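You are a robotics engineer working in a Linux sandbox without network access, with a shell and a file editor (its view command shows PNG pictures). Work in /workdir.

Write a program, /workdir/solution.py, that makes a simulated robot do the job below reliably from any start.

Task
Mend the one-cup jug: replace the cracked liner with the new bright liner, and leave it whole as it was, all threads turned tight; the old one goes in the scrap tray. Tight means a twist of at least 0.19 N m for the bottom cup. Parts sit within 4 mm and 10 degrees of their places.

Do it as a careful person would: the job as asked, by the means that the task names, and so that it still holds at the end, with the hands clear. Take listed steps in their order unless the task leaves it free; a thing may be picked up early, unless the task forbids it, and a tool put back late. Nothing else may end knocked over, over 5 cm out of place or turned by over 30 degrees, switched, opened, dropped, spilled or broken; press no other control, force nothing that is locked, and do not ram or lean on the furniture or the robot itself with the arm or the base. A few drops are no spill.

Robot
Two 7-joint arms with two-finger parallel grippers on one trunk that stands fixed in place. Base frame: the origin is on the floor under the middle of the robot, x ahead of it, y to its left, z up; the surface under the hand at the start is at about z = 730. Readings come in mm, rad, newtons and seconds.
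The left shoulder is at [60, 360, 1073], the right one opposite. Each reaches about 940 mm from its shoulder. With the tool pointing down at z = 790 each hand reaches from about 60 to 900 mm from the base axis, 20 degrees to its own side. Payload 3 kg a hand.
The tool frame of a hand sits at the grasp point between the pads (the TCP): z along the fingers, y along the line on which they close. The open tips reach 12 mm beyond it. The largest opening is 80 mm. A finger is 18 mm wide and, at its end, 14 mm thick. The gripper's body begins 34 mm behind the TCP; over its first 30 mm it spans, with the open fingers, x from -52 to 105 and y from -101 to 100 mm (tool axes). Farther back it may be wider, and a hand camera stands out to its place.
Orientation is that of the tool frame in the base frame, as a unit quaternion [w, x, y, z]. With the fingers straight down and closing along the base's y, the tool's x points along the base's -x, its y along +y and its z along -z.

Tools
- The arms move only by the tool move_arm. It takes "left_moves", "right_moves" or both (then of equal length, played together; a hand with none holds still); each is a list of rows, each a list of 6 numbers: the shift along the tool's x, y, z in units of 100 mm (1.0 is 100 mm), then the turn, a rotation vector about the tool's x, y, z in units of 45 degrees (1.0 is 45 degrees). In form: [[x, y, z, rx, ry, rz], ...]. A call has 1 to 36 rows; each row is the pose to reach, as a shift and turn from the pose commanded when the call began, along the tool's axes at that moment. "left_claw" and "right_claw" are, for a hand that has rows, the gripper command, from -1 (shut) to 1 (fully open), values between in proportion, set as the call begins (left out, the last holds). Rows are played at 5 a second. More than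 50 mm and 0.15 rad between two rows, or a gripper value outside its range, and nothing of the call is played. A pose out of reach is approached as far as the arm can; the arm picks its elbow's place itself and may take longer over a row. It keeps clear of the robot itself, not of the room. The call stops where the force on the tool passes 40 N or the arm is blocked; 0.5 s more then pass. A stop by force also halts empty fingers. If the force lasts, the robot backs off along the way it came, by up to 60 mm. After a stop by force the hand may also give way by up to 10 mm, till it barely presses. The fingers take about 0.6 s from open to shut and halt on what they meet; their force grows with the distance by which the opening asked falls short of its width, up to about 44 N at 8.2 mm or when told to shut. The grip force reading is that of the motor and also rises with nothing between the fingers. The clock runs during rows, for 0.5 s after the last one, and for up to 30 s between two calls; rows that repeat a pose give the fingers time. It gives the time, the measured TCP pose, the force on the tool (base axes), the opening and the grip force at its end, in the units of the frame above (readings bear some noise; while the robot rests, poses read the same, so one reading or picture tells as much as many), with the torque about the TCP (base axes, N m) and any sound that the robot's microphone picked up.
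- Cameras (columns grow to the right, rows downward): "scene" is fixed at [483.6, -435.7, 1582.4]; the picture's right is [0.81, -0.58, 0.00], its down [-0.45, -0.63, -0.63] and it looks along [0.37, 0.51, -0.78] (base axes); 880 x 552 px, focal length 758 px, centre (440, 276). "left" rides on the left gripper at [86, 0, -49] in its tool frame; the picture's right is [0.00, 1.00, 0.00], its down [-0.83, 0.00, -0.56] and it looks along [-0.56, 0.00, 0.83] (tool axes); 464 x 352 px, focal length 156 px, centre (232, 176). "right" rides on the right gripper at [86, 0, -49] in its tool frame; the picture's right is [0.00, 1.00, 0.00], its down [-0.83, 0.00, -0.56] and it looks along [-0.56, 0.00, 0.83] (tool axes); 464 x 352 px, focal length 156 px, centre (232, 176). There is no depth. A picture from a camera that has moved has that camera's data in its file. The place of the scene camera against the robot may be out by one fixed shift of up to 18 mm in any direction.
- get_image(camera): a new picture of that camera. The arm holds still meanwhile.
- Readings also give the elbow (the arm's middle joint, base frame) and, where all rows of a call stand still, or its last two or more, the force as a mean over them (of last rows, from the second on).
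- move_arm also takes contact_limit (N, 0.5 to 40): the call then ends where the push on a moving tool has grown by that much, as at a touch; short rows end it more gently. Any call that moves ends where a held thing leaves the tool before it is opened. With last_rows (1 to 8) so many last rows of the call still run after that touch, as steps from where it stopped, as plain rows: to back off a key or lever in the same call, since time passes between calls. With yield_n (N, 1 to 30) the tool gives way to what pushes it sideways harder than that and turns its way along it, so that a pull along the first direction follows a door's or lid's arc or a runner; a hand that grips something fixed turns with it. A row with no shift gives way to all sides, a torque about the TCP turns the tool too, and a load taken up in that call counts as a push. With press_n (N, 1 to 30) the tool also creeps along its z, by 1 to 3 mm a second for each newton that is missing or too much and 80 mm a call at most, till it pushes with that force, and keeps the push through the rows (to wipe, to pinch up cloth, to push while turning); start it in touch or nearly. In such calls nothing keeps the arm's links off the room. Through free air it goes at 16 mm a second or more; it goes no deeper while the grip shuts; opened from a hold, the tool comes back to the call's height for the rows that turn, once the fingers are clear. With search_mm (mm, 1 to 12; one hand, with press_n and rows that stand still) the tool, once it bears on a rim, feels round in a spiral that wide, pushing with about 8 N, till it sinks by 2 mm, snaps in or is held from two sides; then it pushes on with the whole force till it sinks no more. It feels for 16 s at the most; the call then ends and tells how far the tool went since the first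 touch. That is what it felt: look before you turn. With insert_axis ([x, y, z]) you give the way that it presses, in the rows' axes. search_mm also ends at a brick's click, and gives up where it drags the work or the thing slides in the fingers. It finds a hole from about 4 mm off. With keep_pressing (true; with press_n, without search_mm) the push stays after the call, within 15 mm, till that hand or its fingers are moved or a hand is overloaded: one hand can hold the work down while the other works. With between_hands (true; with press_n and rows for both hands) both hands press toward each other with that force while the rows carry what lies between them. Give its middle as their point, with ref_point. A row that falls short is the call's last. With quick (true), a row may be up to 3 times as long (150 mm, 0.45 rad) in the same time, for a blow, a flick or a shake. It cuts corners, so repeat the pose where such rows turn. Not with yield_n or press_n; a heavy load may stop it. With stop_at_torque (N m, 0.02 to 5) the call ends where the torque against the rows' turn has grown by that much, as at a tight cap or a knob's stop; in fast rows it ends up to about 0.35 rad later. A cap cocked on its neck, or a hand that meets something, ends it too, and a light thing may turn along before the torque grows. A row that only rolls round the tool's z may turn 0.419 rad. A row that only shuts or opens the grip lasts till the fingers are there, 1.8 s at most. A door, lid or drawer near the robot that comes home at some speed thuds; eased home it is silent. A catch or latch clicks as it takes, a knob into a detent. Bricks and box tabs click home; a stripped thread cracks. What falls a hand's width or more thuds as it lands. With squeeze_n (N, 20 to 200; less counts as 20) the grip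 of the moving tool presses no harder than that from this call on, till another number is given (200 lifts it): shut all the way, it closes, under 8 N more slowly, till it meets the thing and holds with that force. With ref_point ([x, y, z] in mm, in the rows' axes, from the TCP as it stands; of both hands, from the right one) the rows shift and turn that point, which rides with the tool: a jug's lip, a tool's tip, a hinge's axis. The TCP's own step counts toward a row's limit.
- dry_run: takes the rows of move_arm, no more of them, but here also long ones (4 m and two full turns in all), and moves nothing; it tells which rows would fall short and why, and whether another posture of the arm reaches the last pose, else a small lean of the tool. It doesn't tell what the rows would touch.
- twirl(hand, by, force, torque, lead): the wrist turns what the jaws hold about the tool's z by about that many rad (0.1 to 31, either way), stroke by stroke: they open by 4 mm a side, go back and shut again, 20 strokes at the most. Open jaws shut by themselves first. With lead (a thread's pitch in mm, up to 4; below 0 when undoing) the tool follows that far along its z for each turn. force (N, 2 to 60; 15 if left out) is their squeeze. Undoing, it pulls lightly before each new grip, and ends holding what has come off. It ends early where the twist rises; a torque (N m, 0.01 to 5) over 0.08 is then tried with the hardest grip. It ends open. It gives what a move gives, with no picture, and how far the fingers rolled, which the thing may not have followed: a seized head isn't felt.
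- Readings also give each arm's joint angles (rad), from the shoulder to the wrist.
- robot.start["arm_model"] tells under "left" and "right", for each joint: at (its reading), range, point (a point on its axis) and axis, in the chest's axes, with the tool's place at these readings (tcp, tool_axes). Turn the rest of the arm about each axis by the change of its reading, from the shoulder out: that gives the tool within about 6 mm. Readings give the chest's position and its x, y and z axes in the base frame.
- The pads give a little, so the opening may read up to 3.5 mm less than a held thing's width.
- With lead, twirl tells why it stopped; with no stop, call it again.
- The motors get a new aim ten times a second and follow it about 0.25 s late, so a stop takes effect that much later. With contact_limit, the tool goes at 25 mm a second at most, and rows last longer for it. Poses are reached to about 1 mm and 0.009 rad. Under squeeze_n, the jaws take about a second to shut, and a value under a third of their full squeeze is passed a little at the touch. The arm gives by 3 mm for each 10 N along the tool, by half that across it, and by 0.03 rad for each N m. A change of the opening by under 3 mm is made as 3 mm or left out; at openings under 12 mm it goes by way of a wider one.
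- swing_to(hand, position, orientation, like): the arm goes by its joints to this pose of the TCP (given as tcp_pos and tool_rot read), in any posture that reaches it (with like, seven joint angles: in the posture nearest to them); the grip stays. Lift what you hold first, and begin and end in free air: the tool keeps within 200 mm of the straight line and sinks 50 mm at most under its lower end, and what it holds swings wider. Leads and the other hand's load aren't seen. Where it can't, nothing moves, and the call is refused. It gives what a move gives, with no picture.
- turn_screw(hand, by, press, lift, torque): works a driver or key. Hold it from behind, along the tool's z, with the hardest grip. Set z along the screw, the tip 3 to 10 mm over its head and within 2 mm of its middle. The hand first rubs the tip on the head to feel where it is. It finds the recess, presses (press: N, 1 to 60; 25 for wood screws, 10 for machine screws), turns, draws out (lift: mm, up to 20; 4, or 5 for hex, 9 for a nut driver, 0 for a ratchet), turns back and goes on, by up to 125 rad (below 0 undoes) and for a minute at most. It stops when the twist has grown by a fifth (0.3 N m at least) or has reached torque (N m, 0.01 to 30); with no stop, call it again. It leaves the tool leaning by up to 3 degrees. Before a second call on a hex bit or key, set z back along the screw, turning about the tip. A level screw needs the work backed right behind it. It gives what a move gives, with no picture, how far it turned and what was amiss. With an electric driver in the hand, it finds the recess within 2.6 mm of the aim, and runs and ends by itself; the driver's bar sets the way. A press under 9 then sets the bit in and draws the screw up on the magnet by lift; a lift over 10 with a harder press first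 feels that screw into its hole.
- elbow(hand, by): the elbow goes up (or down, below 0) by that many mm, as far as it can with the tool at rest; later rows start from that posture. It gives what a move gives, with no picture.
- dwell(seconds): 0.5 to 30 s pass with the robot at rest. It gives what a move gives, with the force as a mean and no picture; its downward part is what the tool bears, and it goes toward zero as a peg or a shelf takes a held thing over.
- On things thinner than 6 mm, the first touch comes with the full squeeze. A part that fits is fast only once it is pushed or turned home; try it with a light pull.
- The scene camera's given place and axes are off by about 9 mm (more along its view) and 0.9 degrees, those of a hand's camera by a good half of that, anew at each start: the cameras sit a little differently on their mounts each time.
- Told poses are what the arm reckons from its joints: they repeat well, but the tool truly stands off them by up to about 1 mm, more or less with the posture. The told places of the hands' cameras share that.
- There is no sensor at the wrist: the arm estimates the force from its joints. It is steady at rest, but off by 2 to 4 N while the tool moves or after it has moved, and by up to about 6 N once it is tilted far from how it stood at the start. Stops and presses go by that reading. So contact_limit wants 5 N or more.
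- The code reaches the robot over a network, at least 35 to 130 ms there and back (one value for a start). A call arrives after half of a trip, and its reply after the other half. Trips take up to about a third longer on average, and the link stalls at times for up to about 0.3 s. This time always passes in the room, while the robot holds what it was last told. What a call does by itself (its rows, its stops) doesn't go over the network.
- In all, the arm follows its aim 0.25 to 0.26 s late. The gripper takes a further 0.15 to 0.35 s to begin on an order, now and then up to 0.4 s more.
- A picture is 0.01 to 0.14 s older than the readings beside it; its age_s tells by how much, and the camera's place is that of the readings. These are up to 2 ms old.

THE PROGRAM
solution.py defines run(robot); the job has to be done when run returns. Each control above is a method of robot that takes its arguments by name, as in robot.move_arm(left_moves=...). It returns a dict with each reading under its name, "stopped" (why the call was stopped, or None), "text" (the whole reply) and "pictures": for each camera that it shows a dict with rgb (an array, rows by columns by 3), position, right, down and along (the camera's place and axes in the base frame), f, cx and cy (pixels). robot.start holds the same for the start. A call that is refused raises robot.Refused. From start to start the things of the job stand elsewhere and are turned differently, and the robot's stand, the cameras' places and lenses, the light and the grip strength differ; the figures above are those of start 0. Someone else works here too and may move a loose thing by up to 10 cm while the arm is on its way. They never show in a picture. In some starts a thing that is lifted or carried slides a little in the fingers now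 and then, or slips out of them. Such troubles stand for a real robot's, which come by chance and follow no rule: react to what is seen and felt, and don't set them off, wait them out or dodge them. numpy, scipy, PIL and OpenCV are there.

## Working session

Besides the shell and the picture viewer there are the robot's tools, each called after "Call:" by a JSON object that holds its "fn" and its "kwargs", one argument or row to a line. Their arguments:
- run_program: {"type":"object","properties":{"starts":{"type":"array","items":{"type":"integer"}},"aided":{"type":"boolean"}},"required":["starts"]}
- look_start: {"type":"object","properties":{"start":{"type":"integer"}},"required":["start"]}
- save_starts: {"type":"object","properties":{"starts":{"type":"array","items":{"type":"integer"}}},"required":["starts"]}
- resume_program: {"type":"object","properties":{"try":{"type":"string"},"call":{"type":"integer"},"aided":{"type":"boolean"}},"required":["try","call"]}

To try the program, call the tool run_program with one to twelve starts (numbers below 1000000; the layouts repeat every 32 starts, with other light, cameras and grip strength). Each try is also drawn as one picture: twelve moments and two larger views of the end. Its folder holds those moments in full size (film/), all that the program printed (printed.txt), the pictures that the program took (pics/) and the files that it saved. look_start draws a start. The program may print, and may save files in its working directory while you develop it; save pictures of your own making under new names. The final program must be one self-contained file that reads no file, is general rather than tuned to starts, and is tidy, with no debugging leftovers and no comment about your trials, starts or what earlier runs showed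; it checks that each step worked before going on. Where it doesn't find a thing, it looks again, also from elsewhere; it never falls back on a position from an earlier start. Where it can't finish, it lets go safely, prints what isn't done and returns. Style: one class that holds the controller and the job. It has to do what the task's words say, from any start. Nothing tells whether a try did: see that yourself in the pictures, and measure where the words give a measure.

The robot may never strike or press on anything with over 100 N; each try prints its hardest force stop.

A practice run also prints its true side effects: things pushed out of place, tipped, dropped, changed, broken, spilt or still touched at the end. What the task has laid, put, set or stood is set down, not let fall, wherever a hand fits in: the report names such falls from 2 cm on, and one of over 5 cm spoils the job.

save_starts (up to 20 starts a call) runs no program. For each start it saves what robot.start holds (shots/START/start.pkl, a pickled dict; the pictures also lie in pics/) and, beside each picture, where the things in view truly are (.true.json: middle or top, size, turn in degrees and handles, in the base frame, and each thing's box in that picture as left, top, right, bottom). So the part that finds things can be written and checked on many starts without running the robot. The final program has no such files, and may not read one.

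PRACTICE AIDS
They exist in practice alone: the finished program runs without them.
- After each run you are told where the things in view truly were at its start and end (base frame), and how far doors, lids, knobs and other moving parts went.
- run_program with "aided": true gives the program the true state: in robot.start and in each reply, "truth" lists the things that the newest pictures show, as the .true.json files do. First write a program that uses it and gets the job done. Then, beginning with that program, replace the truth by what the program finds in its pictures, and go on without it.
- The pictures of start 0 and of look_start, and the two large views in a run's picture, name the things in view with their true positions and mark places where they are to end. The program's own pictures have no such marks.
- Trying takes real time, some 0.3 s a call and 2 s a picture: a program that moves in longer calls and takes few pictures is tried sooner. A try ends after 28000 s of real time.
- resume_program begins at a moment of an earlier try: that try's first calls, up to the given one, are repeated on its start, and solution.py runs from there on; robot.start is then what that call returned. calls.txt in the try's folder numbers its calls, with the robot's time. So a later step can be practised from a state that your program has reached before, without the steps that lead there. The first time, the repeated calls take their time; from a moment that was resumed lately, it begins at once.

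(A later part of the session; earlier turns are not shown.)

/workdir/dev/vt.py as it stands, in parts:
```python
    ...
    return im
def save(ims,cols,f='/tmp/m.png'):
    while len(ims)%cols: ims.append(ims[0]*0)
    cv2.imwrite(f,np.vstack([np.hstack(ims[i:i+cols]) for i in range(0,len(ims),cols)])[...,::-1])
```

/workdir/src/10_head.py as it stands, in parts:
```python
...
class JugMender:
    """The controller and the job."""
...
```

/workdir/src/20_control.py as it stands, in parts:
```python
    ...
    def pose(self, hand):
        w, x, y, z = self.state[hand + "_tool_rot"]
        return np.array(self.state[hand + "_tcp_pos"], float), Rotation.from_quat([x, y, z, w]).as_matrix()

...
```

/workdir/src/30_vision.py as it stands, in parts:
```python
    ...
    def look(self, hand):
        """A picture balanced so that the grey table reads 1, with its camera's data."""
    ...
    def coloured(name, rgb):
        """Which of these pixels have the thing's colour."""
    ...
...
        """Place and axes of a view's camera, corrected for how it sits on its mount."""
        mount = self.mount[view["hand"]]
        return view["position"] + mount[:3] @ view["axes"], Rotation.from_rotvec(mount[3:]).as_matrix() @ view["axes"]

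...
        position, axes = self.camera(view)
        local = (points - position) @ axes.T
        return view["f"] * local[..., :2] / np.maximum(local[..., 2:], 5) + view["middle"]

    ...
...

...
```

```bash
        upper = rgb[:220].reshape(-1, 3)
        grey = upper[np.ptp(upper, axis=1) <= 0.08 * upper.sum(axis=1)]
        level = np.percentile(grey if len(grey) > 500 else upper, 60, axis=0).astype(np.float32)
        return {"hand": hand, "rgb": rgb / np.maximum(level, 1), "position": np.array(picture["position"], float),
                "axes": np.array([picture["right"], picture["down"], picture["along"]], float),
                "f": picture["f"], "middle": np.array([picture["cx"], picture["cy"]]) - 0.5}

    @staticmethod
    def coloured(name, rgb):
        """Which of these pixels have the thing's colour."""
        total = rgb.sum(axis=-1) + 0.03
        light, red, yellow = total / 3, (rgb[..., 0] - rgb[..., 1]) / total, (rgb[..., 1] - rgb[..., 2]) / total
        tint = np.hypot(red, yellow)
        return {
            "cup": (light < 0.45) & (tint * light < 0.04),
            "pad": (yellow > 0.15) & (red < 0.11) & (light > 0.25),
            "cap": (red > 0.22) & (light > 0.2),
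            "tray": (red > 0.24) & (light > 0.15),
            "ring": (red < -0.09) & (yellow < -0.06) & (light > 0.2),
            "old liner": (np.hypot(red - 0.035, yellow - 0.04) < 0.03) & (light > 0.3) & (light < 1.4),
            "new liner": (light > 1.25) & (tint < 0.06),
            "table": (light > 0.55) & (light < 1.4) & (tint < 0.035),
        }[name]

    def camera(self, view):
        """Place and axes of a view's camera, corrected for how it sits on its mount."""
        mount = self.mount[view["hand"]]
        return view["position"] + mount[:3] @ view["axes"], Rotation.from_rotvec(mount[3:]).as_matrix() @ view["axes"]

    def project(self, view, points):
        position, axes = self.camera(view)
        local = (points - position) @ axes.T
        return view["f"] * local[..., :2] / np.maximum(local[..., 2:], 5) + view["middle"]

    @staticmethod
    def sample(view, pixels):
        """Colours at a table of pixel places; those outside the picture are not numbers."""
        return cv2.remap(view["rgb"], pixels.astype(np.float32), None, cv2.INTER_LINEAR, borderValue=(np.nan,) * 3)

    def colours(self, view, points):
        return self.sample(view, self.project(view, points)[None])[0]

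    @staticmethod
    def outline(name, centre, rot):
        """What shows of a thing: a standing mirror liner has a bright top only, and the jug hides a liner's body."""
        hidden = name == "new liner" or name == "old liner" and centre[2] > PART[name].seat - 10
        return DOME if hidden and rot[2, 2] > 0.9 else SHAPE[name]

    def edges(self, view, name, shape, centre, rot, reach):
        """Pairs points of the expected outline with the edge of the thing's colour, within reach pixels across it.

        Gives the points (in the thing's axes), the outline's normals and the edges' places along those normals.
        """
        pixels = self.project(view, centre + shape @ rot.T)
        loop = ConvexHull(pixels, qhull_options="QJ").vertices
        loop = np.append(loop, loop[0])
        sides = np.diff(pixels[loop], axis=0)
        run = np.append(0, np.cumsum(norm(sides, axis=1)))
        stations = (np.arange(OUTLINE) + 0.5) / OUTLINE * run[-1]
        points = np.column_stack([np.interp(stations, run, column) for column in shape[loop].T])
        normals = sides[np.searchsorted(run, stations) - 1][:, ::-1] * [1, -1]
        normals /= norm(normals, axis=1, keepdims=True)
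        expected = self.project(view, centre + points @ rot.T)
        offsets = np.arange(-reach - 3, reach + 3.1, 0.5)
        rgb = self.sample(view, expected[:, None] + offsets[:, None] * normals[:, None])
        inside = np.cumsum(self.coloured(name, rgb), axis=1)
        k = np.arange(6, len(offsets) - 6)
        step = (2 * inside[:, k] - inside[:, k - 5] - inside[:, k + 5]) / 5
        best = np.argmax(step - 0.1 * np.abs(offsets[k]) / reach, axis=1)
        rows = np.arange(OUTLINE)
        across = rgb[rows[:, None], k[best, None] + np.arange(-4, 6)]
        contrast = across[:, 0] - across[:, -1]
        share = np.einsum("nkc,nc->nk", across - across[:, -1:], contrast) / (np.sum(contrast ** 2, 1)[:, None] + 1e-6)
        shift = offsets[k[best] - 4] + 0.5 * (share.clip(0, 1).sum(axis=1) - 0.5)
        found = (step[rows, best] >= 0.7) & np.isfinite(shift)
        return points[found], normals[found], (np.sum(expected * normals, axis=1) + shift)[found]

    def fit(self, name, views, centre, rot, shift=(10, 10, 0), spin=(0, 0, 0), tune=False):
        """Lays the thing's outline on the views. Gives the share of outline that agrees, its middle and its turn.

        It may shift and spin by about so much along the base's axes; tune also adjusts the camera's mount.
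        """
        hand, shape = views[0]["hand"], self.outline(name, centre, rot)
        scale, mount = np.r_[shift, spin, [5.0 * tune] * 3, [0.01 * tune] * 3], self.mount[hand]
        guess = np.zeros(np.count_nonzero(scale))

        def apply(guess):
            change = scale.copy()
            change[scale > 0] *= guess
            self.mount[hand] = mount + change[6:]
            return centre + change[:3], turn(change[3:6], 1) @ rot

        def misses(guess, pairs):
            middle, turned = apply(guess)
            return np.concatenate([np.sum(self.project(view, middle + points @ turned.T) * normals, axis=1) - places
                                   for view, (points, normals, places) in zip(views, pairs)])

        for reach in (14, 10, 5, 3, 3):
            pairs = [self.edges(view, name, shape, *apply(guess), reach) for view in views]
            guess = least_squares(lambda g: np.r_[misses(g, pairs), 0.5 * g], guess, f_scale=0.2 * reach, xtol=1e-3,
                                  loss="soft_l1" if reach > 3 else "cauchy", ftol=1e-3, max_nfev=12).x
        return np.exp(-(misses(guess, pairs) / 1.5) ** 2).sum() / (OUTLINE * len(views)), *apply(guess)

    def sight_lines(self, view, name):
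        """For each patch of the thing's colour: the direction to it, and its radius as seen from 1 mm away."""
        position, axes = self.camera(view)
        mask = self.coloured(name, cv2.GaussianBlur(view["rgb"], (3, 3), 0)).astype(np.uint8)
        mask = cv2.morphologyEx(mask, cv2.MORPH_CLOSE, np.ones((3, 3)))
        cv2.drawContours(mask, cv2.findContours(mask, cv2.RETR_EXTERNAL, cv2.CHAIN_APPROX_NONE)[0], -1, 1, -1)
        size = int(np.ptp(SHAPE[name], axis=0).min() / 10) * 2 + 1
        mask = cv2.morphologyEx(mask, cv2.MORPH_OPEN, cv2.getStructuringElement(cv2.MORPH_ELLIPSE, (size, size)))
        _, _, stats, middles = cv2.connectedComponentsWithStats(mask)
        for area, pixel in zip(stats[1:, cv2.CC_STAT_AREA], middles[1:]):
            local = unit(np.append((pixel - view["middle"]) / view["f"], 1))
            yield local @ axes, np.sqrt(area / np.pi * local[2] ** 3) / view["f"]

    def candidates(self, name, views):
        """Points over the table at which two views agree on a patch of the thing's colour and size."""
        origins, sizes = [self.camera(view)[0] for view in views], np.sort(np.ptp(SHAPE[name], axis=0)) / 2
        for lines in itertools.product(*(self.sight_lines(view, name) for view in views)):
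            rays, spans = map(np.array, zip(*lines))
            ranges = np.linalg.lstsq(np.c_[rays[0], -rays[1]], origins[1] - origins[0], rcond=None)[0]
            ends, radii = origins + ranges[:, None] * rays, ranges * spans
            if (norm(ends[0] - ends[1]) < 5 + 0.2 * sizes[2] and TABLE - 25 < ends[1][2] < 930 and ranges.max() < 600
                    and 0.6 * sizes[0] < radii.min() and radii.max() < 1.5 * np.sqrt(sizes[1] * sizes[2])):
                yield ends.mean(axis=0)

    def identify(self, name, views, point):
        """Of the ways in which the thing may rest about this point, the one that agrees best with the views."""
        rots, results = [UPRIGHT], []
        if name == "tray":
            rots = [turn(Z, yaw) for yaw in range(0, 180, 30)]
        elif name in self.tumbled:
            rots += [turn(Z, yaw) @ turn(Y, 90) for yaw in range(0, 360, 30)] + [turn(Y, 180)] * (name == "cup")
        for rot in rots:
            levels = [floor - (SHAPE[name] @ rot[2]).min() for floor in (TABLE, TRAY_FLOOR)]
            in_tray = name != "tray" and "tray" in self.things and self.outside(self.footprint(self.points("tray")), point) < 0
            levels = [levels[int(in_tray)]]
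            if rot is UPRIGHT and self.jug is not None and apart(point, self.jug) < 15:
                levels = [PART[name].seat]
            shape = self.outline(name, at(point, levels[0]), rot)
            centre = point - rot @ shape.mean(axis=0) * (shape is DOME)
            if abs(centre[2] - levels[0]) < 18:
                results.append(self.fit(name, views[-1:] if shape is DOME else views, at(centre, levels[0]), rot,
                                        spin=(0, 0, 0 if name != "tray" and abs(rot[2, 2]) > 0.9 else 20)))
            if shape is not DOME and (name in self.tumbled or name not in self.things):
                agreement, *pose = self.fit(name, views, centre, rot, (10, 10, 10), (15, 15, 15))
                results.append((agreement - 0.1, *pose))
        return max(results, key=lambda result: result[0], default=(0, point, UPRIGHT))

    def stereo(self, hand, spot):
        """Two views of a spot, the second from as nearly straight above it as the arm can reach."""
        def cost(rot):
            wanted = at(spot, 0) - rot @ CAMERA
            return apart(self.within(hand, wanted), wanted) + 0.1 * abs(self.angles(hand, rot)[2])

        rot = min((tool(MIDDLE_YAW[hand] + yaw) for yaw in range(-120, 121, 30)), key=cost)
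        position = at(self.within(hand, at(spot, 0) - rot @ CAMERA), LOOK_FROM)
        self.travel(hand, position + 100 * unit(at(SHOULDER[hand] - position, 0)), rot, None if hand in self.load else 80)
        first = self.look(hand)
        self.move(hand, position, rot)
        return [first, self.look(hand)]

    def locate(self, name, near=None):
        """Finds a thing: where it was last or is likely to be, and failing that all over the table."""
        near = self.things[name][0] if near is None else near
        elsewhere = sorted(grid((380, 540, 700), range(-400, 561, 160), [0]), key=lambda spot: apart(spot, near))
        for spot in [near] + elsewhere:
            for _ in range(3):
                views = self.stereo("right" if name == "tray" or spot[1] < -130 else "left", spot)
                agreement, centre, rot = max((self.identify(name, views, point) for point in self.candidates(name, views)),
                                             key=lambda result: result[0], default=(0, None, None))
                if agreement < 0.4:
                    break
                if apart(centre, spot) < (15 if name == "new liner" else 90):
                    self.things[name] = centre, rot
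                    if name in self.tumbled:
                        self.tumbled[name] = views
                    return
                spot = centre
        raise GiveUp(f"the {name} is nowhere to be seen")

    def orbit(self, hand, centre):
        """Views of a thing from all round."""
        views = []
        for share in (-1, 0, 1, 2):
            self.travel(hand, at(self.within(hand, centre), 955 if share else LOOK_FROM), tool(share * MIDDLE_YAW[hand]))
            views.append(self.look(hand))
        return views

    def calibrate(self, hand, name, height):
        """Finds how the hand's camera sits, and the exact place of a level thing whose height is known."""
        centre, rot = self.things.pop(name)
        self.mount[hand] = np.zeros(6)
        self.things[name] = at(centre, height), turn(Z, heading(rot[:, 0]))
        agreement, *pose = self.fit(name, self.orbit(hand, centre), *self.things.pop(name),
                                    spin=(0, 0, 20 * (name == "tray")), tune=True)
        if agreement < 0.55:
            self.mount[hand] = np.zeros(6)
            raise Setback(f"the views of the {name} do not agree")
        self.things[name] = tuple(pose)

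    def confirm(self, hand, name, least=0.45):
        """Looks at a thing from close by, corrects its place and tells whether that was about right."""
        view, (centre, rot) = self.look(hand), self.things[name]
        if self.outline(name, centre, rot) is DOME:
            agreement, seen, _ = self.fit(name, [view], centre, rot)
            result = agreement * 2 * (apart(seen, centre) < 8), centre, rot
        elif name in self.tumbled:
            result = self.identify(name, self.tumbled[name] + [view], centre)
        else:
            result = self.fit(name, [view], centre, rot, spin=(0, 0, 20 * (name == "tray")))
        agreement, seen, turned = result
        if agreement < least:
            raise Setback(f"the {name} is not where it was")
        if name in self.tumbled and name in ("pad", "cap"):
            turned = self.closed_end(view, name, seen, turned)
        self.things[name] = seen, turned
        return apart(seen, centre) < 6 and turned[:, 2] @ rot[:, 2] > 0.97

    def closed_end(self, view, name, centre, rot):
        """The part's turn with the right end closed, going by whether the face in view has a dark bore."""
        if rot[:, 2] @ (self.camera(view)[0] - centre) < 0:
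            rot = rot @ turn(Y, 180)
        face, radius = centre + rot[:, 2] * SHAPE[name][:, 2].max(), PART[name].width / 2
        middle, rim = (self.colours(view, face + circle(share * radius) @ rot.T).mean(axis=1) for share in (0.2, 0.7))
        return rot @ turn(Y, 180) if middle.mean() < 0.85 * np.median(rim) else rot

    def gauge(self, hand):
        """Looks how far the load has slid down in the fingers, and gives the view."""
        view, (position, rot), (name, offset, turned) = self.look(hand), self.pose(hand), self.load[hand]
        if name in ("cup", "pad", "cap"):
            agreement, centre, _ = self.fit(name, [view], position + rot @ offset, rot @ turned, (0, 0, 5))
            if agreement > 0.2:
                self.load[hand] = name, (centre - position) @ rot, turned
        return view
E
cat > src/40_plan.py <<'E'

    # ---------------------------------------------------------------- planning

    def points(self, name):
        centre, rot = self.things[name]
        return centre + SHAPE[name] @ rot.T

    def load_points(self, hand):
        name, offset, turned = self.load[hand]
        return offset + SHAPE[name] @ turned.T

    @staticmethod
    def hand_points(opening):
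        finger = FINGER + min(opening, 80) / 2 * Y
        return np.vstack([finger, finger * [1, -1, 1], PALM])

    @staticmethod
    def footprint(points):
        return ConvexHull(points[:, :2], qhull_options="QJ").equations

    @staticmethod
    def outside(footprint, points):
        """How far points are outside a footprint; below zero within it."""
        return (points[..., :2] @ footprint[:, :2].T + footprint[:, 2]).max(axis=-1)

    def obstacles(self, without=None):
        """What stands on the table: footprint, top, and how far in from the footprint's edge it is solid."""
        solids = [(points + self.jug, np.inf) for points in STAND]
        solids += [(self.points(name), 3 if name == "tray" else np.inf) for name in self.things if name != without]
        solids.append((self.points("tray") * [1, 1, 0] + TRAY_FLOOR * Z, np.inf))
        return [(self.footprint(points), points[:, 2].max(), wall) for points, wall in solids]

    def headroom(self, points, obstacles, gap=4):
        """How far these points have to rise to be clear of the table, the shelf and the obstacles."""
        behind = points[:, 0] - self.jug[0] - SHELF_BEHIND + gap + 2
        tops = np.where(behind > 0, SHELF_TOP + LEAFLET_SLOPE * behind, TABLE)
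        for footprint, top, wall in obstacles:
            distance = self.outside(footprint, points)
            tops = np.where((distance < gap) & (distance > -wall - gap), np.maximum(tops, top), tops)
        return max((tops - points[:, 2]).max() + 0.5, 0)

    @staticmethod
    def within(hand, point):
        """The nearest place to a point over which the hand can point straight down."""
        return point + max(apart(point, SHOULDER[hand]) - 783, 0) * unit(at(SHOULDER[hand] - point, 0))

    def reaches(self, hand, position, rot):
        """Whether the wrist has room to turn and the arm is long enough, at this pose and high above it."""
        wrists = np.array([position, at(position, 1020)]) - 210 * rot[:, 2] - SHOULDER[hand]
        stretch = np.hypot(wrists @ rot[:, 2], norm(wrists @ rot[:, :2], axis=1) - 88)
        return stretch.max() < 714 and abs(self.angles(hand, rot)[2] - MIDDLE_YAW[hand]) < 126

    def first_possible(self, hand, poses):
        """The first of these poses that the arm can come down to, if any."""
        for position, rot in itertools.islice(poses, 30):
            above = at(position, max(self.cruising_height(hand, rot), position[2]))
            rows = self.rows(hand, self.path(hand, above, rot, 60)[::-2][::-1] + [(position, rot)])
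            if "fall short" not in self.robot.dry_run(**{hand + "_moves": rows})["text"]:
                return position, rot
        return None

    @staticmethod
    def next_tilt(name, axis):
        """How a part is to be set down: upright, but on its side if it is upside down or ready for the tray."""
        return 90 if axis[2] < -0.7 or name == "old liner" and axis[2] < 0.7 else 0

    @staticmethod
    def lean_for(axis, tilt):
        """The handier of the two leans at which an axis, given in the tool's frame, has this tilt."""
        angle = np.degrees(np.arctan2(axis[0], -axis[2]))
        return min(wrap(angle + np.array([-tilt, tilt])), key=lambda lean: abs(lean - 13))

    def plan_grip(self, hand, name):
        """The plainest clear pose in which to take a part so that it can be set down as it should be."""
        part, (centre, rot), obstacles = PART[name], self.things[name], self.obstacles(name)
        axis, fingers, options = rot[:, 2], self.hand_points(part.width + 20), []
        tilt = self.next_tilt(name, axis)
        point = centre + part.along * (Z * (axis[2] < -0.7) if tilt else axis)
        yaws = range(0, 360, 15) if abs(axis[2]) > 0.985 else heading(axis) + np.array([0, 180])
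        for yaw, lean in itertools.product(yaws, range(-32, 61, 4)):
            grip = tool(yaw, lean)
            depth = max(part.depth, ((point - self.points(name)) @ grip[:, 2]).max() - 31)
            position = point - depth * grip[:, 2]
            if self.reaches(hand, position, grip):
                rise = self.headroom(position + fingers @ grip.T, obstacles)
                awkward = max(abs(self.lean_for(axis @ grip, tilt) - 13) - 41, 0)
                if depth - part.depth + rise <= part.slack:
                    cost = 40 * awkward + 10 * rise + 6 * abs(lean) + abs(wrap(yaw))
                    options.append((cost, position + rise * Z, grip))
        return self.first_possible(hand, (option[1:] for option in sorted(options, key=lambda option: option[0])))

    def resting(self, hand, spot, rot, opening, obstacles):
        """Where the tool is when its load rests on a spot, and how much higher the obstacles hold it."""
        body = self.load_points(hand) @ rot.T
        position = spot - at(rot @ self.load[hand][1], body[:, 2].min())
        return position, self.headroom(position + np.vstack([body, self.hand_points(opening) @ rot.T]), obstacles)

    def plan_parking(self, hand, near, tilt, covered):
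        """The nearest pose in which the load can be set down on the table, well away from other things."""
        name, _, turned = self.load[hand]
        opening, obstacles, ideal = PART[name].width + 20, self.obstacles(), self.lean_for(turned[:, 2], tilt)
        lean = next((lean for lean in np.arange(ideal, 13, 2 * np.sign(13 - ideal) or 1)
                     if self.resting(hand, at(near, TABLE), tool(0, lean), opening, [])[1] < 5), 13)
        room = 40 + np.ptp(self.load_points(hand) @ tool(0, lean).T, axis=0)[:2].max() / 2
        spots = self.jug + grid(range(-300, -60, 15), range(-330, 331, 15), [TABLE])
        free = self.outside(self.footprint(self.points("tray")), spots) > room + 60
        for footprint, _, _ in obstacles:
            free &= self.outside(footprint, spots) > room
        options = sorted(((spot, yaw) for spot in spots[free] for yaw in range(0, 360, 30)
                          if all(apart(spot, place) > 40 for place in covered)),
                         key=lambda option: apart(option[0], near) + 1.5 * abs(wrap(option[1])))
        poses = ((*self.resting(hand, spot, tool(yaw, lean), opening + 16, obstacles), tool(yaw, lean))
                 for spot, yaw in options)
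        return self.first_possible(hand, ((position + rise * Z, rot) for position, rise, rot in poses
                                          if rise < 5 and self.reaches(hand, position, rot)))

    def plan_scrapping(self, hand):
        """The pose in which the liner comes closest to the tray's floor; the hand rolls to keep off the shelf."""
        (centre, turned), obstacles, options = self.things["tray"], self.obstacles(), []
        for flip, skew, roll, across in itertools.product((0, 180), (-10, 0, 10), range(-35, 36, 5), range(-16, 17, 4)):
            rot = tool(heading(turned[:, 0]) + flip + skew, self.lean_for(self.load[hand][2][:, 2], 90), roll)
            spot = at(centre + across * turned[:, 1], TRAY_FLOOR)
            position, rise = self.resting(hand, spot, rot, PART["old liner"].width + 8, obstacles)
            if rise < 40 and self.reaches(hand, position, rot):
                options.append((8 * rise + abs(roll) + abs(across) + abs(skew), position + rise * Z, rot))
        return self.first_possible(hand, (option[1:] for option in sorted(options, key=lambda option: option[0])))

    def plan_seating(self, hand, aim):
        """The pose in which the load is on its seat, or as near it as the fingers can follow."""
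        name, offset, turned = self.load[hand]
        fingers, obstacles, poses = self.hand_points(PART[name].width + 14), self.obstacles(), []
        for yaw in sorted(range(-180, 180, 15), key=abs):
            rot = tool(yaw, self.lean_for(turned[:, 2], 0))
            position = at(aim, PART[name].seat) - rot @ offset
            rise = self.headroom(position + fingers @ rot.T, obstacles)
            if rise < 15 and self.reaches(hand, position, rot):
                poses.append((position + rise * Z, rot))
        return self.first_possible(hand, poses)
E
cat > src/50_job.py <<'E'

    # ---------------------------------------------------------------- handling

    def pick(self, name, hand="left"):
        """Takes a part with this hand, or with the other if this one cannot. Gives the hand and the tilt to aim for."""
        part = PART[name]
        for _ in range(4):
            plans = ((one, self.plan_grip(one, name)) for one in (hand, OTHER[hand]))
            taker, plan = next((option for option in plans if option[1]), (None, None))
            if not plan:
                raise Setback(f"no hand can get at the {name}")
            (position, rot), expected = plan, self.things[name][0]
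            self.travel(taker, at(position, self.points(name)[:, 2].max() + 38), rot, part.width + 20)
            if self.confirm(taker, name):
                break
        else:
            raise Setback(f"the {name} does not keep still")
        centre, turned = self.things[name]
        position = position + centre - expected
        self.move(taker, at(position, self.pose(taker)[0][2] - 12), rot)
        if self.lower(taker, position, rot, 2.5, step=5) > 2.5:
            raise Setback(f"something is in the way to the {name}")
        self.grip(taker, name)
        del self.things[name]
        self.tumbled.pop(name, None)
        self.load[taker] = name, (centre - self.pose(taker)[0]) @ rot * [1, 0, 1], rot.T @ turned
        return taker, self.next_tilt(name, turned[:, 2])

    def release(self, hand, opening):
        """Opens the fingers and lifts them off the part."""
        name = self.load[hand][0]
        self.unload(hand)
        self.jaws(hand, opening)
        self.move(hand, at(self.pose(hand)[0], self.points(name)[:, 2].max() + 38))

    def set_down(self, hand, position, rot, opening):
        self.move(hand, position + 20 * Z, rot)
        if self.lower(hand, position - 4 * Z, rot, 7) > 20:
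            raise Setback(f"the {self.load[hand][0]} met something on its way down")
        self.release(hand, opening)

    def park(self, hand, tilt=0, near=None):
        """Sets the load down on bare table in front of the stand."""
        name, covered = self.load[hand][0], []
        near = self.jug + [-130, 60, 0] if near is None else near
        for _ in range(8):
            plan = self.plan_parking(hand, near, tilt, covered)
            if not plan:
                break
            position, rot = plan
            self.travel(hand, at(position, self.cruising_height(hand, rot)), rot)
            spot, held = at(position + rot @ self.load[hand][1], TABLE), rot @ self.load[hand][1]
            view, radius = self.gauge(hand), PART[name].width / 2 + 15
            if self.coloured("table", self.colours(view, spot + lathe((0, radius), (0, radius / 2)))).mean() < 0.85:
                covered.append(spot)
                continue
            self.set_down(hand, position + at((0, 0), (held - rot @ self.load[hand][1])[2]), rot, PART[name].width + 20)
            centre, turned = self.things[name]
            if turned[2, 2] > 0.995:
                self.things[name] = at(centre, TABLE - SHAPE[name][:, 2].min()), UPRIGHT
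            else:
                self.tumbled[name] = []
                self.locate(name)
            return
        raise Setback(f"there is no room to set the {name} down")

    def hand_over(self):
        """Passes the liner that hangs from the left hand to the right hand, which takes it by the middle."""
        name, offset, turned = self.load["left"]
        rot, side = tool(0, self.lean_for(turned[:, 2], 0)), turn(X, 90) @ tool(90)
        middle = at(BETWEEN_ARMS, 990)
        self.travel("left", middle - rot @ offset, rot)
        self.move("right", middle - 140 * Y, side, opening=80)
        try:
            self.move("right", middle, side)
            self.play("left", np.zeros((1, 6)))
            self.grip("right", name)
        except Setback:
            self.move("right", middle - 140 * Y, side)
            raise
        del self.load["left"]
        self.load["right"] = name, np.zeros(3), side.T @ rot @ turned
        self.jaws("left", 70)
        self.move("left", self.pose("left")[0] + 50 * Z)
        self.withdraw("left")

    def seat(self, hand):
        """Lowers the load onto its seat, feeling round for the way in where it bears on an edge."""
        name = self.load[hand][0]
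        aim = self.things[PART[name].over][0]
        aim = aim if apart(aim, self.jug) < 8 else self.jug
        plan = self.plan_seating(hand, aim)
        if plan:
            self.travel(hand, at(plan[0], self.cruising_height(hand, plan[1])), plan[1])
            self.gauge(hand)
            plan = self.plan_seating(hand, aim)
        if not plan:
            raise Setback(f"the {name} cannot be brought over the jug as it is held")
        position, rot = plan
        # The liner and the cup go into or over the loose ring first, and then draw it to the jug's axis.
        centred = position + at(self.jug - aim, 0)
        stages = {"new liner": [(position + 25 * Z, 3), (centred, 3)],
                  "cup": [(position + 8 * Z, 3), (centred - 3 * Z, 6)]}.get(name, [(position - 3 * Z, 6)])
        for target, allowance in stages:
            self.feel(hand, at(target, self.pose(hand)[0][2]), rot)
            for offset in np.vstack([np.zeros((2, 3)), circle(1.3, 6), circle(2.6, 8)]):
                if offset.any():
                    self.move(hand, at(target + offset, self.pose(hand)[0][2]), rot)
                if self.feel(hand, target + offset, rot) < allowance:
                    break
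                self.move(hand, self.pose(hand)[0] + 5 * Z, rot)
            else:
                raise Setback(f"the {name} does not go onto its seat")
        self.release(hand, PART[name].width + 14)
        self.things[name] = at(self.things[name][0], PART[name].seat), UPRIGHT

    def stroke(self, degrees, step=20, squeeze=30, **options):
        """Turns the cup along its thread. Tells whether that was stopped, and what twist was let go at the end."""
        middle = np.mean(self.robot.start["arm_model"]["left"]["range"][6])
        self.roll(np.degrees(self.state["left_joint angles"][6] - middle) - np.sign(degrees) * 138)
        self.move("left", at(self.jug, 897), tool(self.angles("left", self.pose("left")[1])[2]))
        self.grip("left", "cup", squeeze)
        try:
            stopped = self.roll(degrees, step, PITCH, **options)
            twist = self.state["left_torque"][2]
        finally:
            self.jaws("left", 80)
        return stopped, abs(twist - self.state["left_torque"][2])

    def cup_height(self):
        """The height of the cup's middle on the jug, as seen from two sides."""
        views = []
        for yaw in (self.angles("left", self.pose("left")[1])[2], MIDDLE_YAW["left"]):
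            self.move("left", at(self.jug, 965), tool(yaw))
            views.append(self.look("left"))
        agreement, centre, _ = self.fit("cup", views, at(self.jug, 888), UPRIGHT, (3, 3, 6))
        if agreement < 0.45 or apart(centre, self.jug) > 4:
            raise Setback("the cup does not sit on the jug")
        return centre[2]

    # ---------------------------------------------------------------- the job

    def on_jug(self, name):
        centre = self.things[name][0]
        return apart(centre, self.jug) < 40 and centre[2] > PART[name].seat - 15

    def find_jug(self):
        self.locate("cup", near=at(BETWEEN_ARMS + [140, 140, 0], 0))
        self.calibrate("left", "cup", CUP_TIGHT)
        self.jug = at(self.things["cup"][0], 0)
        for name in ("pad", "cap", "ring", "old liner"):
            self.things[name] = at(self.jug, PART[name].seat), UPRIGHT

    def find_tray(self):
        self.locate("tray", near=self.jug + [-60, -220, 0])
        self.calibrate("right", "tray", TABLE - SHAPE["tray"][:, 2].min())

    def find_liner(self):
        self.locate("new liner", near=self.jug + [0, 150, 0])

    def unscrew(self):
        self.travel("left", at(self.jug, 965), tool(), 80)
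        for strokes in (4, 2):
            for _ in range(strokes):
                self.stroke(-276)
            if self.cup_height() > PART["cup"].seat - 2:
                self.things["cup"] = at(self.jug, PART["cup"].seat), UPRIGHT
                return
        raise Setback("the cup does not come loose")

    def take_off(self, name):
        if not self.on_jug(name):
            return
        hand, tilt = self.pick(name)
        if name == "cup":
            position = self.pose(hand)[0]
            self.move(hand, position + 50 * Z)
            if self.coloured("ring", self.colours(self.look(hand), self.points("ring"))).mean() < 0.1:
                self.move(hand, position)
                self.release(hand, 80)
                self.unscrew()
                raise Setback("the jug came along with the cup")
        self.park(hand, tilt)

    def scrap(self):
        name = "old liner"
        for _ in range(4):
            hand, tilt = self.pick(name, "left" if self.things[name][1][2, 2] > 0.7 else "right")
            if hand == "left" and tilt == 0:
                self.hand_over()
            if "right" in self.load and (hand == "left" or tilt):
                break
            self.park(hand, tilt, BETWEEN_ARMS)
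        else:
            raise Setback("the old liner cannot be brought to the tray")
        for _ in range(4):
            plan = self.plan_scrapping("right")
            if not plan:
                raise Setback("the hand does not fit into the tray")
            self.travel("right", at(plan[0], self.cruising_height("right", plan[1])), plan[1])
            expected = self.things["tray"][0]
            try:
                if self.confirm("right", "tray", least=0.2) and apart(self.things["tray"][0], expected) < 3:
                    break
            except Setback:
                self.locate("tray")
        self.set_down("right", *plan, PART[name].width + 8)
        self.tumbled[name] = []
        self.locate(name)
        if self.outside(self.footprint(self.points("tray")), self.points(name)).max() > 3:
            raise Setback("the old liner is not in the tray")
        del self.things[name], self.tumbled[name]

    def refit(self, name):
        """Brings a part to its seat; one that has fallen over is stood up first."""
        if name == "new liner":
            self.locate(name)
        for _ in range(7):
            hand, tilt = self.pick(name)
            upright = (self.pose(hand)[1] @ self.load[hand][2])[2, 2] > 0.97
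            if hand == "left" and upright:
                return self.seat(hand)
            self.park(hand, tilt, None if hand == "left" else BETWEEN_ARMS)
        raise Setback(f"the {name} cannot be stood up")

    def seated(self, name):
        """Looks whether a part is on its seat."""
        self.things[name] = at(self.jug, PART[name].seat), UPRIGHT
        self.tumbled.pop(name, None)
        view_from = at(self.jug, max(self.points(name)[:, 2].max(), 884) + 38)
        if norm(self.pose("left")[0] - view_from) < 40:
            self.move("left", view_from, tool(), 80)
        else:
            self.travel("left", view_from, tool(), 80)
        try:
            return self.confirm("left", name, least=0.35) and apart(self.things[name][0], self.jug) < 4.5
        except Setback:
            return False

    def assemble(self):
        """Puts the parts back in their order; each has to be seen on its seat before the next one comes."""
        while True:
            if self.fitted and not self.seated(ASSEMBLY[self.fitted - 1]):
                self.fitted -= 1
                self.tumbled[ASSEMBLY[self.fitted]] = []
                raise Setback(f"the {ASSEMBLY[self.fitted]} is not on its seat")
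            if self.fitted == len(ASSEMBLY):
                return
            name = ASSEMBLY[self.fitted]
            centre, rot = self.things[name]
            if rot[2, 2] < 0.985 or norm(centre - at(self.jug, PART[name].seat)) > 4:
                self.refit(name)
            self.fitted += 1

    def tighten(self):
        """Runs the cup down its thread, then turns on slowly until it holds the twist."""
        self.travel("left", at(self.jug, 965), tool(), 80)
        slow = False
        for _ in range(14):
            stopped, twist = self.stroke(*((60, 2) if slow else (276, 11)), 20, stop_at_torque=0.5 if slow else 0.4)
            if slow and twist > TIGHT_TWIST:
                break
            slow = stopped
        else:
            raise Setback("the cup does not come tight")
        # The jug has turned with the cup until its handle met the stand; this turns it back.
        self.grip("left", "cup")
        self.roll(-28, 5)
        self.jaws("left", 80)
        if self.cup_height() > CUP_TIGHT + 2:
            self.unscrew()
            raise Setback("the cup is cocked on its thread")

    def recover(self):
        """Sets down what the hands hold and looks where the loose things are now."""
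        for hand in list(self.load):
            name, _, turned = self.load[hand]
            self.park(hand, self.next_tilt(name, self.pose(hand)[1] @ turned[:, 2]))
        for name in sorted(self.things, key=lambda name: name not in self.tumbled):
            if name in self.tumbled or name == "tray" or self.jug is not None and not self.on_jug(name):
                self.locate(name)

    def attempt(self, step, *arguments):
        for again in itertools.count():
            try:
                if again:
                    self.recover()
                return step(*arguments)
            except (Setback, self.robot.Refused) as trouble:
                self.setbacks += 1
                if self.setbacks > 12:
                    raise GiveUp(trouble) from trouble
                print(f"Setback: {trouble}.")

    def leave(self):
        """Sets down whatever is still held and takes both hands clear."""
        for hand in OTHER:
            try:
                if hand in self.load:
                    self.park(hand)
                self.withdraw(hand)
            except (Setback, GiveUp, self.robot.Refused) as trouble:
                print(f"The {hand} hand is not clear: {trouble}.")

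    def mend(self):
        steps = [("find the jug", self.find_jug), ("find the tray", self.find_tray),
                 ("unscrew the cup", self.unscrew), ("find the new liner", self.find_liner),
                 *((f"take off the {name}", self.take_off, name) for name in ("cup", "pad", "cap")),
                 ("lay the old liner in the tray", self.scrap), ("put the jug together", self.assemble),
                 ("tighten the cup", self.tighten)]
        try:
            while steps:
                self.attempt(*steps[0][1:])
                del steps[0]
            print("The jug is mended.")
        except GiveUp as trouble:
            print(f"Stopped: {trouble}. Not done: {', '.join(step[0] for step in steps)}.")
        self.leave()


def run(robot):
    JugMender(robot).mend()
E
cat > dev/spy.py <<'E'


# ======== development wrapper ========
import pickle, traceback
np.set_printoptions(precision=1, suppress=True, linewidth=200)
TN = {"cup": "bottom cup", "pad": "pressure pad", "cap": "tip cap", "ring": "centring ring", "old liner": "cracked liner", "new liner": "bright liner", "tray": "scrap tray"}
class Proxy:
    def __init__(s, robot):
        s.r = robot; s.start = robot.start; s.Refused = robot.Refused; s.truth = {}; s.seen = set(); s.n = 0; s.note(robot.start)
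    def note(s, r):
        for t in r.get("truth") or []: s.truth[t["name"]] = t
        return r
    def move_arm(s, **k): s.n += 1; return s.r.move_arm(**k)
    def dry_run(s, **k): s.n += 1; return s.r.dry_run(**k)
    def get_image(s, **k):
        s.n += 1; r = s.note(s.r.get_image(**k)); s.seen = {t["name"] for t in r.get("truth") or []}; s.last = r; return r
class Spy(JugMender):
    def __init__(s, robot):
        super().__init__(Proxy(robot)); s.db = []; s.f = open("log.txt", "w"); s.stack = []
    def say(s, *a):
        print(f"{s.state['t']:6.1f} #{s.robot.n:3d}", "  " * len(s.stack), *a, file=s.f, flush=True)
    def err(s, name, centre, rot=None):
        t = s.robot.truth.get(TN[name])
        return "" if not t else f"err {np.array(centre) - t['centre']} truetilt {t['tilt']}" + ("" if TN[name] in s.robot.seen else " (stale)")
    def look(s, hand):
        v = super().look(hand); v["id"] = len(s.db)
        s.db.append(dict(tag="/".join(s.stack), hand=hand, pic=s.robot.last["pictures"][hand], truth={k: dict(t) for k, t in s.robot.truth.items()}, seen=s.robot.seen, pose=s.pose(hand),
                         mount=s.mount[hand].copy(), things=dict(s.things), load=dict(s.load), jug=s.jug))
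        return v
    def fit(s, name, views, centre, rot, *a, **k):
        q, c, r = super().fit(name, views, centre, rot, *a, **k)
        if "identify" not in s.stack[-1]: s.say(f"fit {name} {[v['id'] for v in views]} q {q:.2f} {c} moved {c - centre}", s.err(name, c), s.mount[views[0]['hand']][:3] if k.get("tune") else "")
        return q, c, r
    def play(s, hand, rows, **o):
        try: return super().play(hand, rows, **o)
        finally:
            if s.state["stopped"] or "heard" in s.state: s.say("stop", hand, s.state[hand + "_tcp_pos"], (s.state["stopped"] or "")[:90], s.state.get("heard"), s.state[hand + "_ft_force"])
def traced(name):
    f = getattr(JugMender, name)
    def g(s, *a, **k):
        tag = " ".join([name] + [x for x in a if isinstance(x, str)])
        quiet = name in QUIET
        if not quiet: s.say(">", tag)
        s.stack.append(tag)
        try: r = f(s, *a, **k)
        except Exception as e:
            s.stack.pop(); s.say("!", tag, repr(e)); raise
        s.stack.pop()
        if name == "identify": s.say(tag, [v["id"] for v in a[1]], a[2], f"q {r[0]:.2f}", r[1], "axis", r[2][:, 2], s.err(a[0], r[1]))
        elif name.startswith("plan"): s.say(tag, r and (r[0], s.angles(a[0], r[1])))
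        elif name == "grip": s.say(tag, s.state[a[0] + "_tcp_pos"], "w", s.state[a[0] + "_width"])
        elif name == "feel": s.say(tag, s.state[a[0] + "_tcp_pos"], "above %.1f" % r)
        elif name == "stroke": s.say(tag, a[0], r, s.state["left_tcp_pos"], "q7", s.state["left_joint angles"][6])
        elif quiet: s.say(tag, r)
        return r
    setattr(Spy, name, g)
QUIET = "identify plan_grip plan_parking plan_scrapping plan_seating grip feel stroke confirm cup_height seated".split()
for n in QUIET + "locate calibrate gauge pick park set_down hand_over seat find_jug find_tray find_liner unscrew take_off scrap refit assemble tighten recover leave".split(): traced(n)
def run(robot):
    s = Spy(robot)
    try: s.mend()
    except Exception: print(traceback.format_exc()[-700:]); traceback.print_exc(file=s.f)
    finally: s.f.close(); pickle.dump(s.db, open("db.pkl", "wb"))
E
cat > dev/build.sh <<'E'
#!/bin/bash
cd /workdir; cat src/[1-5]0_*.py "$@" > solution.py; python3 -c "import ast;ast.parse(open('/workdir/solution.py').read())"; wc -l solution.py
E
chmod +x dev/build.sh; dev/build.sh dev/spy.py; python3 -c "import solution"
```

```text
1004 solution.py
```

Call:
{"fn": "run_program", "kwargs": {
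  "starts": [2],
  "aided": true
}}

```text
start 2: the program ran to its end; ended at 208 s after 157 calls; force stops 0; side effects: none; picture: runs/029_start2/film.png
truly, at the start (base frame, mm): one-cup jug middle [758.0, 60.0, 802.0], turned -90.0 degrees; bright liner middle [659.0, 64.0, 799.0], turned -125.0 degrees; bottom cup middle [758.0, 80.0, 885.0], turned -90.0 degrees; scrap top [683.0, -136.0, 734.0], turned -125.0 degrees; scrap tray middle [683.0, -136.0, 747.0], turned -125.0 degrees
truly, at the end (base frame, mm): one-cup jug middle [767.0, 62.0, 802.0], turned -62.0 degrees; bright liner middle [659.0, 64.0, 799.0], turned -125.0 degrees; bottom cup middle [757.0, 80.0, 892.0], turned -67.0 degrees; scrap top [683.0, -136.0, 734.0], turned -125.0 degrees; scrap tray middle [683.0, -136.0, 747.0], turned -125.0 degrees; pump bellows middle [708.0, 525.0, 744.0], turned -90.0 degrees
Stopped: the new liner is nowhere to be seen. Not done: find the new liner, take off the cup, take off the pad, take off the cap, lay the old liner in the tray, put the jug together, tighten the cup.
```

```bash
cd /workdir; cut -c1-190 runs/029_start2/log.txt | head -150
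```

```text
   0.0 #  0  > find_jug
   0.0 #  0    > locate cup
   5.7 #  5      identify cup [0, 1] [739.1  81.1 923. ] q 0.22 [750.7  80.8 910.6] axis [ 0.1 -0.   1. ] err [-7.3  0.8 25.6] truetilt 0
   8.5 #  9      identify cup [2, 3] [750.9  81.4 908.2] q 0.75 [756.3  80.3 890.7] axis [ 0. -0.  1.] err [-1.7  0.3  5.7] truetilt 0
   8.5 #  9    > calibrate left cup
  19.8 # 18      fit cup [4, 5, 6, 7] q 0.89 [757.4  80.5 884.5] moved [1.1 0.2 0. ] err [-0.6  0.5 -0.5] truetilt 0 [ 1.3 -3.8  5. ]
  19.8 # 18  > find_tray
  19.8 # 18    > locate tray
  29.5 # 24      identify tray [8, 9] [ 673.7 -133.7  725.7] q 0.69 [ 678.9 -130.6  745.8] axis [0. 0. 1.] err [-4.1  5.4 -1.2] truetilt 0
  29.5 # 24    > calibrate right tray
  41.0 # 33      fit tray [10, 11, 12, 13] q 0.90 [ 682.6 -134.9  747.5] moved [ 3.7 -4.3  0. ] err [-0.4  1.1  0.5] truetilt 0 [-1.4  6.1 -0.3]
  41.0 # 33  > unscrew
  55.8 # 39      grip left cup [756.6, 80.5, 895.5] w 65.3
  60.8 # 41    stroke -276 (False, 0.04000000000000001) [757.2, 80.6, 898.1] q7 1.567
  67.1 # 44      grip left cup [757.5, 80.6, 897.4] w 65.1
  71.8 # 46    stroke -276 (False, 0.03) [757.8, 80.7, 899.7] q7 1.623
  78.0 # 49      grip left cup [757.2, 80.6, 897.0] w 65.3
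  82.9 # 51    stroke -276 (False, 0.08) [756.7, 80.0, 899.5] q7 1.627
  89.5 # 54      grip left cup [757.4, 79.8, 897.4] w 65.1
  94.4 # 56    stroke -276 (False, 0.04) [757.4, 79.6, 898.9] q7 1.627
  99.8 # 60      fit cup [14, 15] q 0.85 [756.8  80.1 891.9] moved [-0.5 -0.4  3.9] err [-0.2  0.1 -0.1] truetilt 0 
  99.8 # 60    cup_height 891.9041931820692
  99.8 # 60  > find_liner
  99.8 # 60    > locate new liner
 105.8 # 65      identify new liner [16, 17] [701.7 524.8 755.4] q 0.00 [701.7 524.8 755.4] axis [0. 0. 1.] err [ 42.7 460.8 -43.6] truetilt 0
 105.8 # 65      identify new liner [16, 17] [730.3 647.3 789.8] q 0.00 [730.3 647.3 789.8] axis [0. 0. 1.] err [ 71.3 583.3  -9.2] truetilt 0
 109.0 # 69      identify new liner [18, 19] [701.2 520.7 761.5] q 0.00 [701.2 520.7 761.5] axis [0. 0. 1.] err [ 42.2 456.7 -37.5] truetilt 0
 116.5 # 77      identify new liner [22, 23] [703.7 526.4 750.9] q 0.00 [703.7 526.4 750.9] axis [0. 0. 1.] err [ 44.7 462.4 -48.1] truetilt 0
 116.5 # 77      identify new liner [22, 23] [1079.6  434.   770.6] q 0.00 [1079.6  434.   770.6] axis [0. 0. 1.] err [420.6 370.  -28.4] truetilt 0
 120.8 # 81      identify new liner [24, 25] [705.7 530.  756.4] q 0.00 [705.7 530.  756.4] axis [0. 0. 1.] err [ 46.7 466.  -42.6] truetilt 0
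 120.8 # 81      identify new liner [24, 25] [732.7 655.2 790.5] q 0.00 [732.7 655.2 790.5] axis [0. 0. 1.] err [ 73.7 591.2  -8.5] truetilt 0
 124.1 # 85      identify new liner [26, 27] [712.8 545.  746.4] q 0.00 [712.8 545.  746.4] axis [0. 0. 1.] err [ 53.8 481.  -52.6] truetilt 0
 128.5 # 89      identify new liner [28, 29] [694.8 520.8 767.7] q 0.00 [694.8 520.8 767.7] axis [0. 0. 1.] err [ 35.8 456.8 -31.3] truetilt 0
 138.8 # 97      identify new liner [32, 33] [704.3 524.7 751.6] q 0.00 [704.3 524.7 751.6] axis [0. 0. 1.] err [ 45.3 460.7 -47.4] truetilt 0
 138.8 # 97      identify new liner [32, 33] [1078.4  435.   770.8] q 0.00 [1078.4  435.   770.8] axis [0. 0. 1.] err [419.4 371.  -28.2] truetilt 0
 144.0 #101      identify new liner [34, 35] [712.  534.4 739.9] q 0.00 [712.  534.4 739.9] axis [0. 0. 1.] err [ 53.  470.4 -59.1] truetilt 0
 153.7 #109      identify new liner [38, 39] [703.2 524.6 753.8] q 0.00 [703.2 524.6 753.8] axis [0. 0. 1.] err [ 44.2 460.6 -45.2] truetilt 0
 163.0 #117      identify new liner [42, 43] [748.1 541.8 720.1] q 0.00 [748.1 541.8 720.1] axis [0. 0. 1.] err [ 89.1 477.8 -78.9] truetilt 0
 183.6 #133      identify new liner [48, 49] [707.2 524.1 747.2] q 0.00 [707.2 524.1 747.2] axis [0. 0. 1.] err [ 48.2 460.1 -51.8] truetilt 0
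 183.6 #133      identify new liner [48, 49] [720.  645.9 797.5] q 0.00 [720.  645.9 797.5] axis [0. 0. 1.] err [ 61.  581.9  -1.5] truetilt 0
 197.8 #147      identify new liner [54, 55] [ 829.7 -734.9  814.7] q 0.00 [ 829.7 -734.9  814.7] axis [0. 0. 1.] err [ 170.7 -798.9   15.7] truetilt 0
 197.8 #147      identify new liner [54, 55] [1086.3 -361.1  770.1] q 0.00 [1086.3 -361.1  770.1] axis [0. 0. 1.] err [ 427.3 -425.1  -28.9] truetilt 0
 201.7 #151      identify new liner [56, 57] [ 842.4 -746.5  806.1] q 0.00 [ 842.4 -746.5  806.1] axis [0. 0. 1.] err [ 183.4 -810.5    7.1] truetilt 0
 205.5 #155    ! locate new liner RuntimeError('the new liner is nowhere to be seen')
 205.5 #155  ! find_liner RuntimeError('the new liner is nowhere to be seen')
 205.5 #155  > leave
```

```bash
cd /workdir; cat > dev/off.py <<'E'
import pickle,glob,sys,time
exec("".join(open(f).read() for f in sorted(glob.glob('src/[1-5]0_*.py'))))
np.set_printoptions(precision=2,suppress=True,linewidth=200)
TN = {"cup": "bottom cup", "pad": "pressure pad", "cap": "tip cap", "ring": "centring ring", "old liner": "cracked liner", "new liner": "bright liner", "tray": "scrap tray"}
class Fake:
    start={}
    def get_image(s,camera): return {'pictures':{camera:s.pic}}
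def load(run):
    db=pickle.load(open(f'runs/{run}/db.pkl' if '/' not in run else run+'/db.pkl','rb')); return db
def at_view(db,k,m=None):
    d=db[k]; m=m or JugMender(Fake()); m.robot.pic=d['pic']; v=m.look(d['hand']); v['id']=k
    if 'mount' in d: m.mount[d['hand']]=d['mount'].copy(); m.things=dict(d['things']); m.jug=d['jug']; m.load=dict(d['load'])
    return m,v
def T(d,name): return np.array(d['truth'][TN[name]]['centre'],float)
def crop(m,view,c,half=40,sc=4,name=None,pose=None,mask=False,text=''):
    u=m.project(view,c); x0,y0=(u-half).astype(int).clip(0,[464-2*half,352-2*half])
    rgb=view['rgb'][y0:y0+2*half,x0:x0+2*half]
    im=cv2.resize((rgb*100).clip(0,255).astype(np.uint8),None,fx=sc,fy=sc,interpolation=cv2.INTER_CUBIC)
    if mask is not False:
        k=m.coloured(name,view['rgb']) if mask is True else mask
        k=cv2.resize(k[y0:y0+2*half,x0:x0+2*half].astype(np.uint8),None,fx=sc,fy=sc,interpolation=cv2.INTER_NEAREST)
        cv2.drawContours(im,cv2.findContours(k,cv2.RETR_LIST,cv2.CHAIN_APPROX_NONE)[0],-1,(255,0,255),1)
    if pose is not None:
        P=m.project(view,pose[0]+m.outline(name,*pose)@pose[1].T); H=P[ConvexHull(P,qhull_options='QJ').vertices]
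        cv2.polylines(im,[(((H-[x0,y0]+.5)*sc-.5)*16).astype(np.int32)],True,(0,255,0),1,cv2.LINE_AA,4)
    cv2.putText(im,text,(2,12),0,0.4,(255,255,0)); return im
def save(ims,cols,f='/tmp/m.png'):
    ims=list(ims)
    while len(ims)%cols: ims.append(ims[0]*0)
    cv2.imwrite(f,np.vstack([np.hstack(ims[i:i+cols]) for i in range(0,len(ims),cols)])[...,::-1])
E
cat > dev/t2.py <<'E'
exec(open('dev/off.py').read())
db=load('029_start2'); ims=[]
for k in (16,17,18,19,20,21,22,23,24,25,26,27,28,29,30,31,32,33):
    m,v=at_view(db,k); c=T(db[k],'new liner'); ims.append(crop(m,v,c+54*Z,name='new liner',pose=(c,UPRIGHT),mask=True,text=f"{k} {(m.camera(v)[0]-c)[:2].round()}"))
save(ims,6)
E
python3 dev/t2.py
```

```text
(no output)
```

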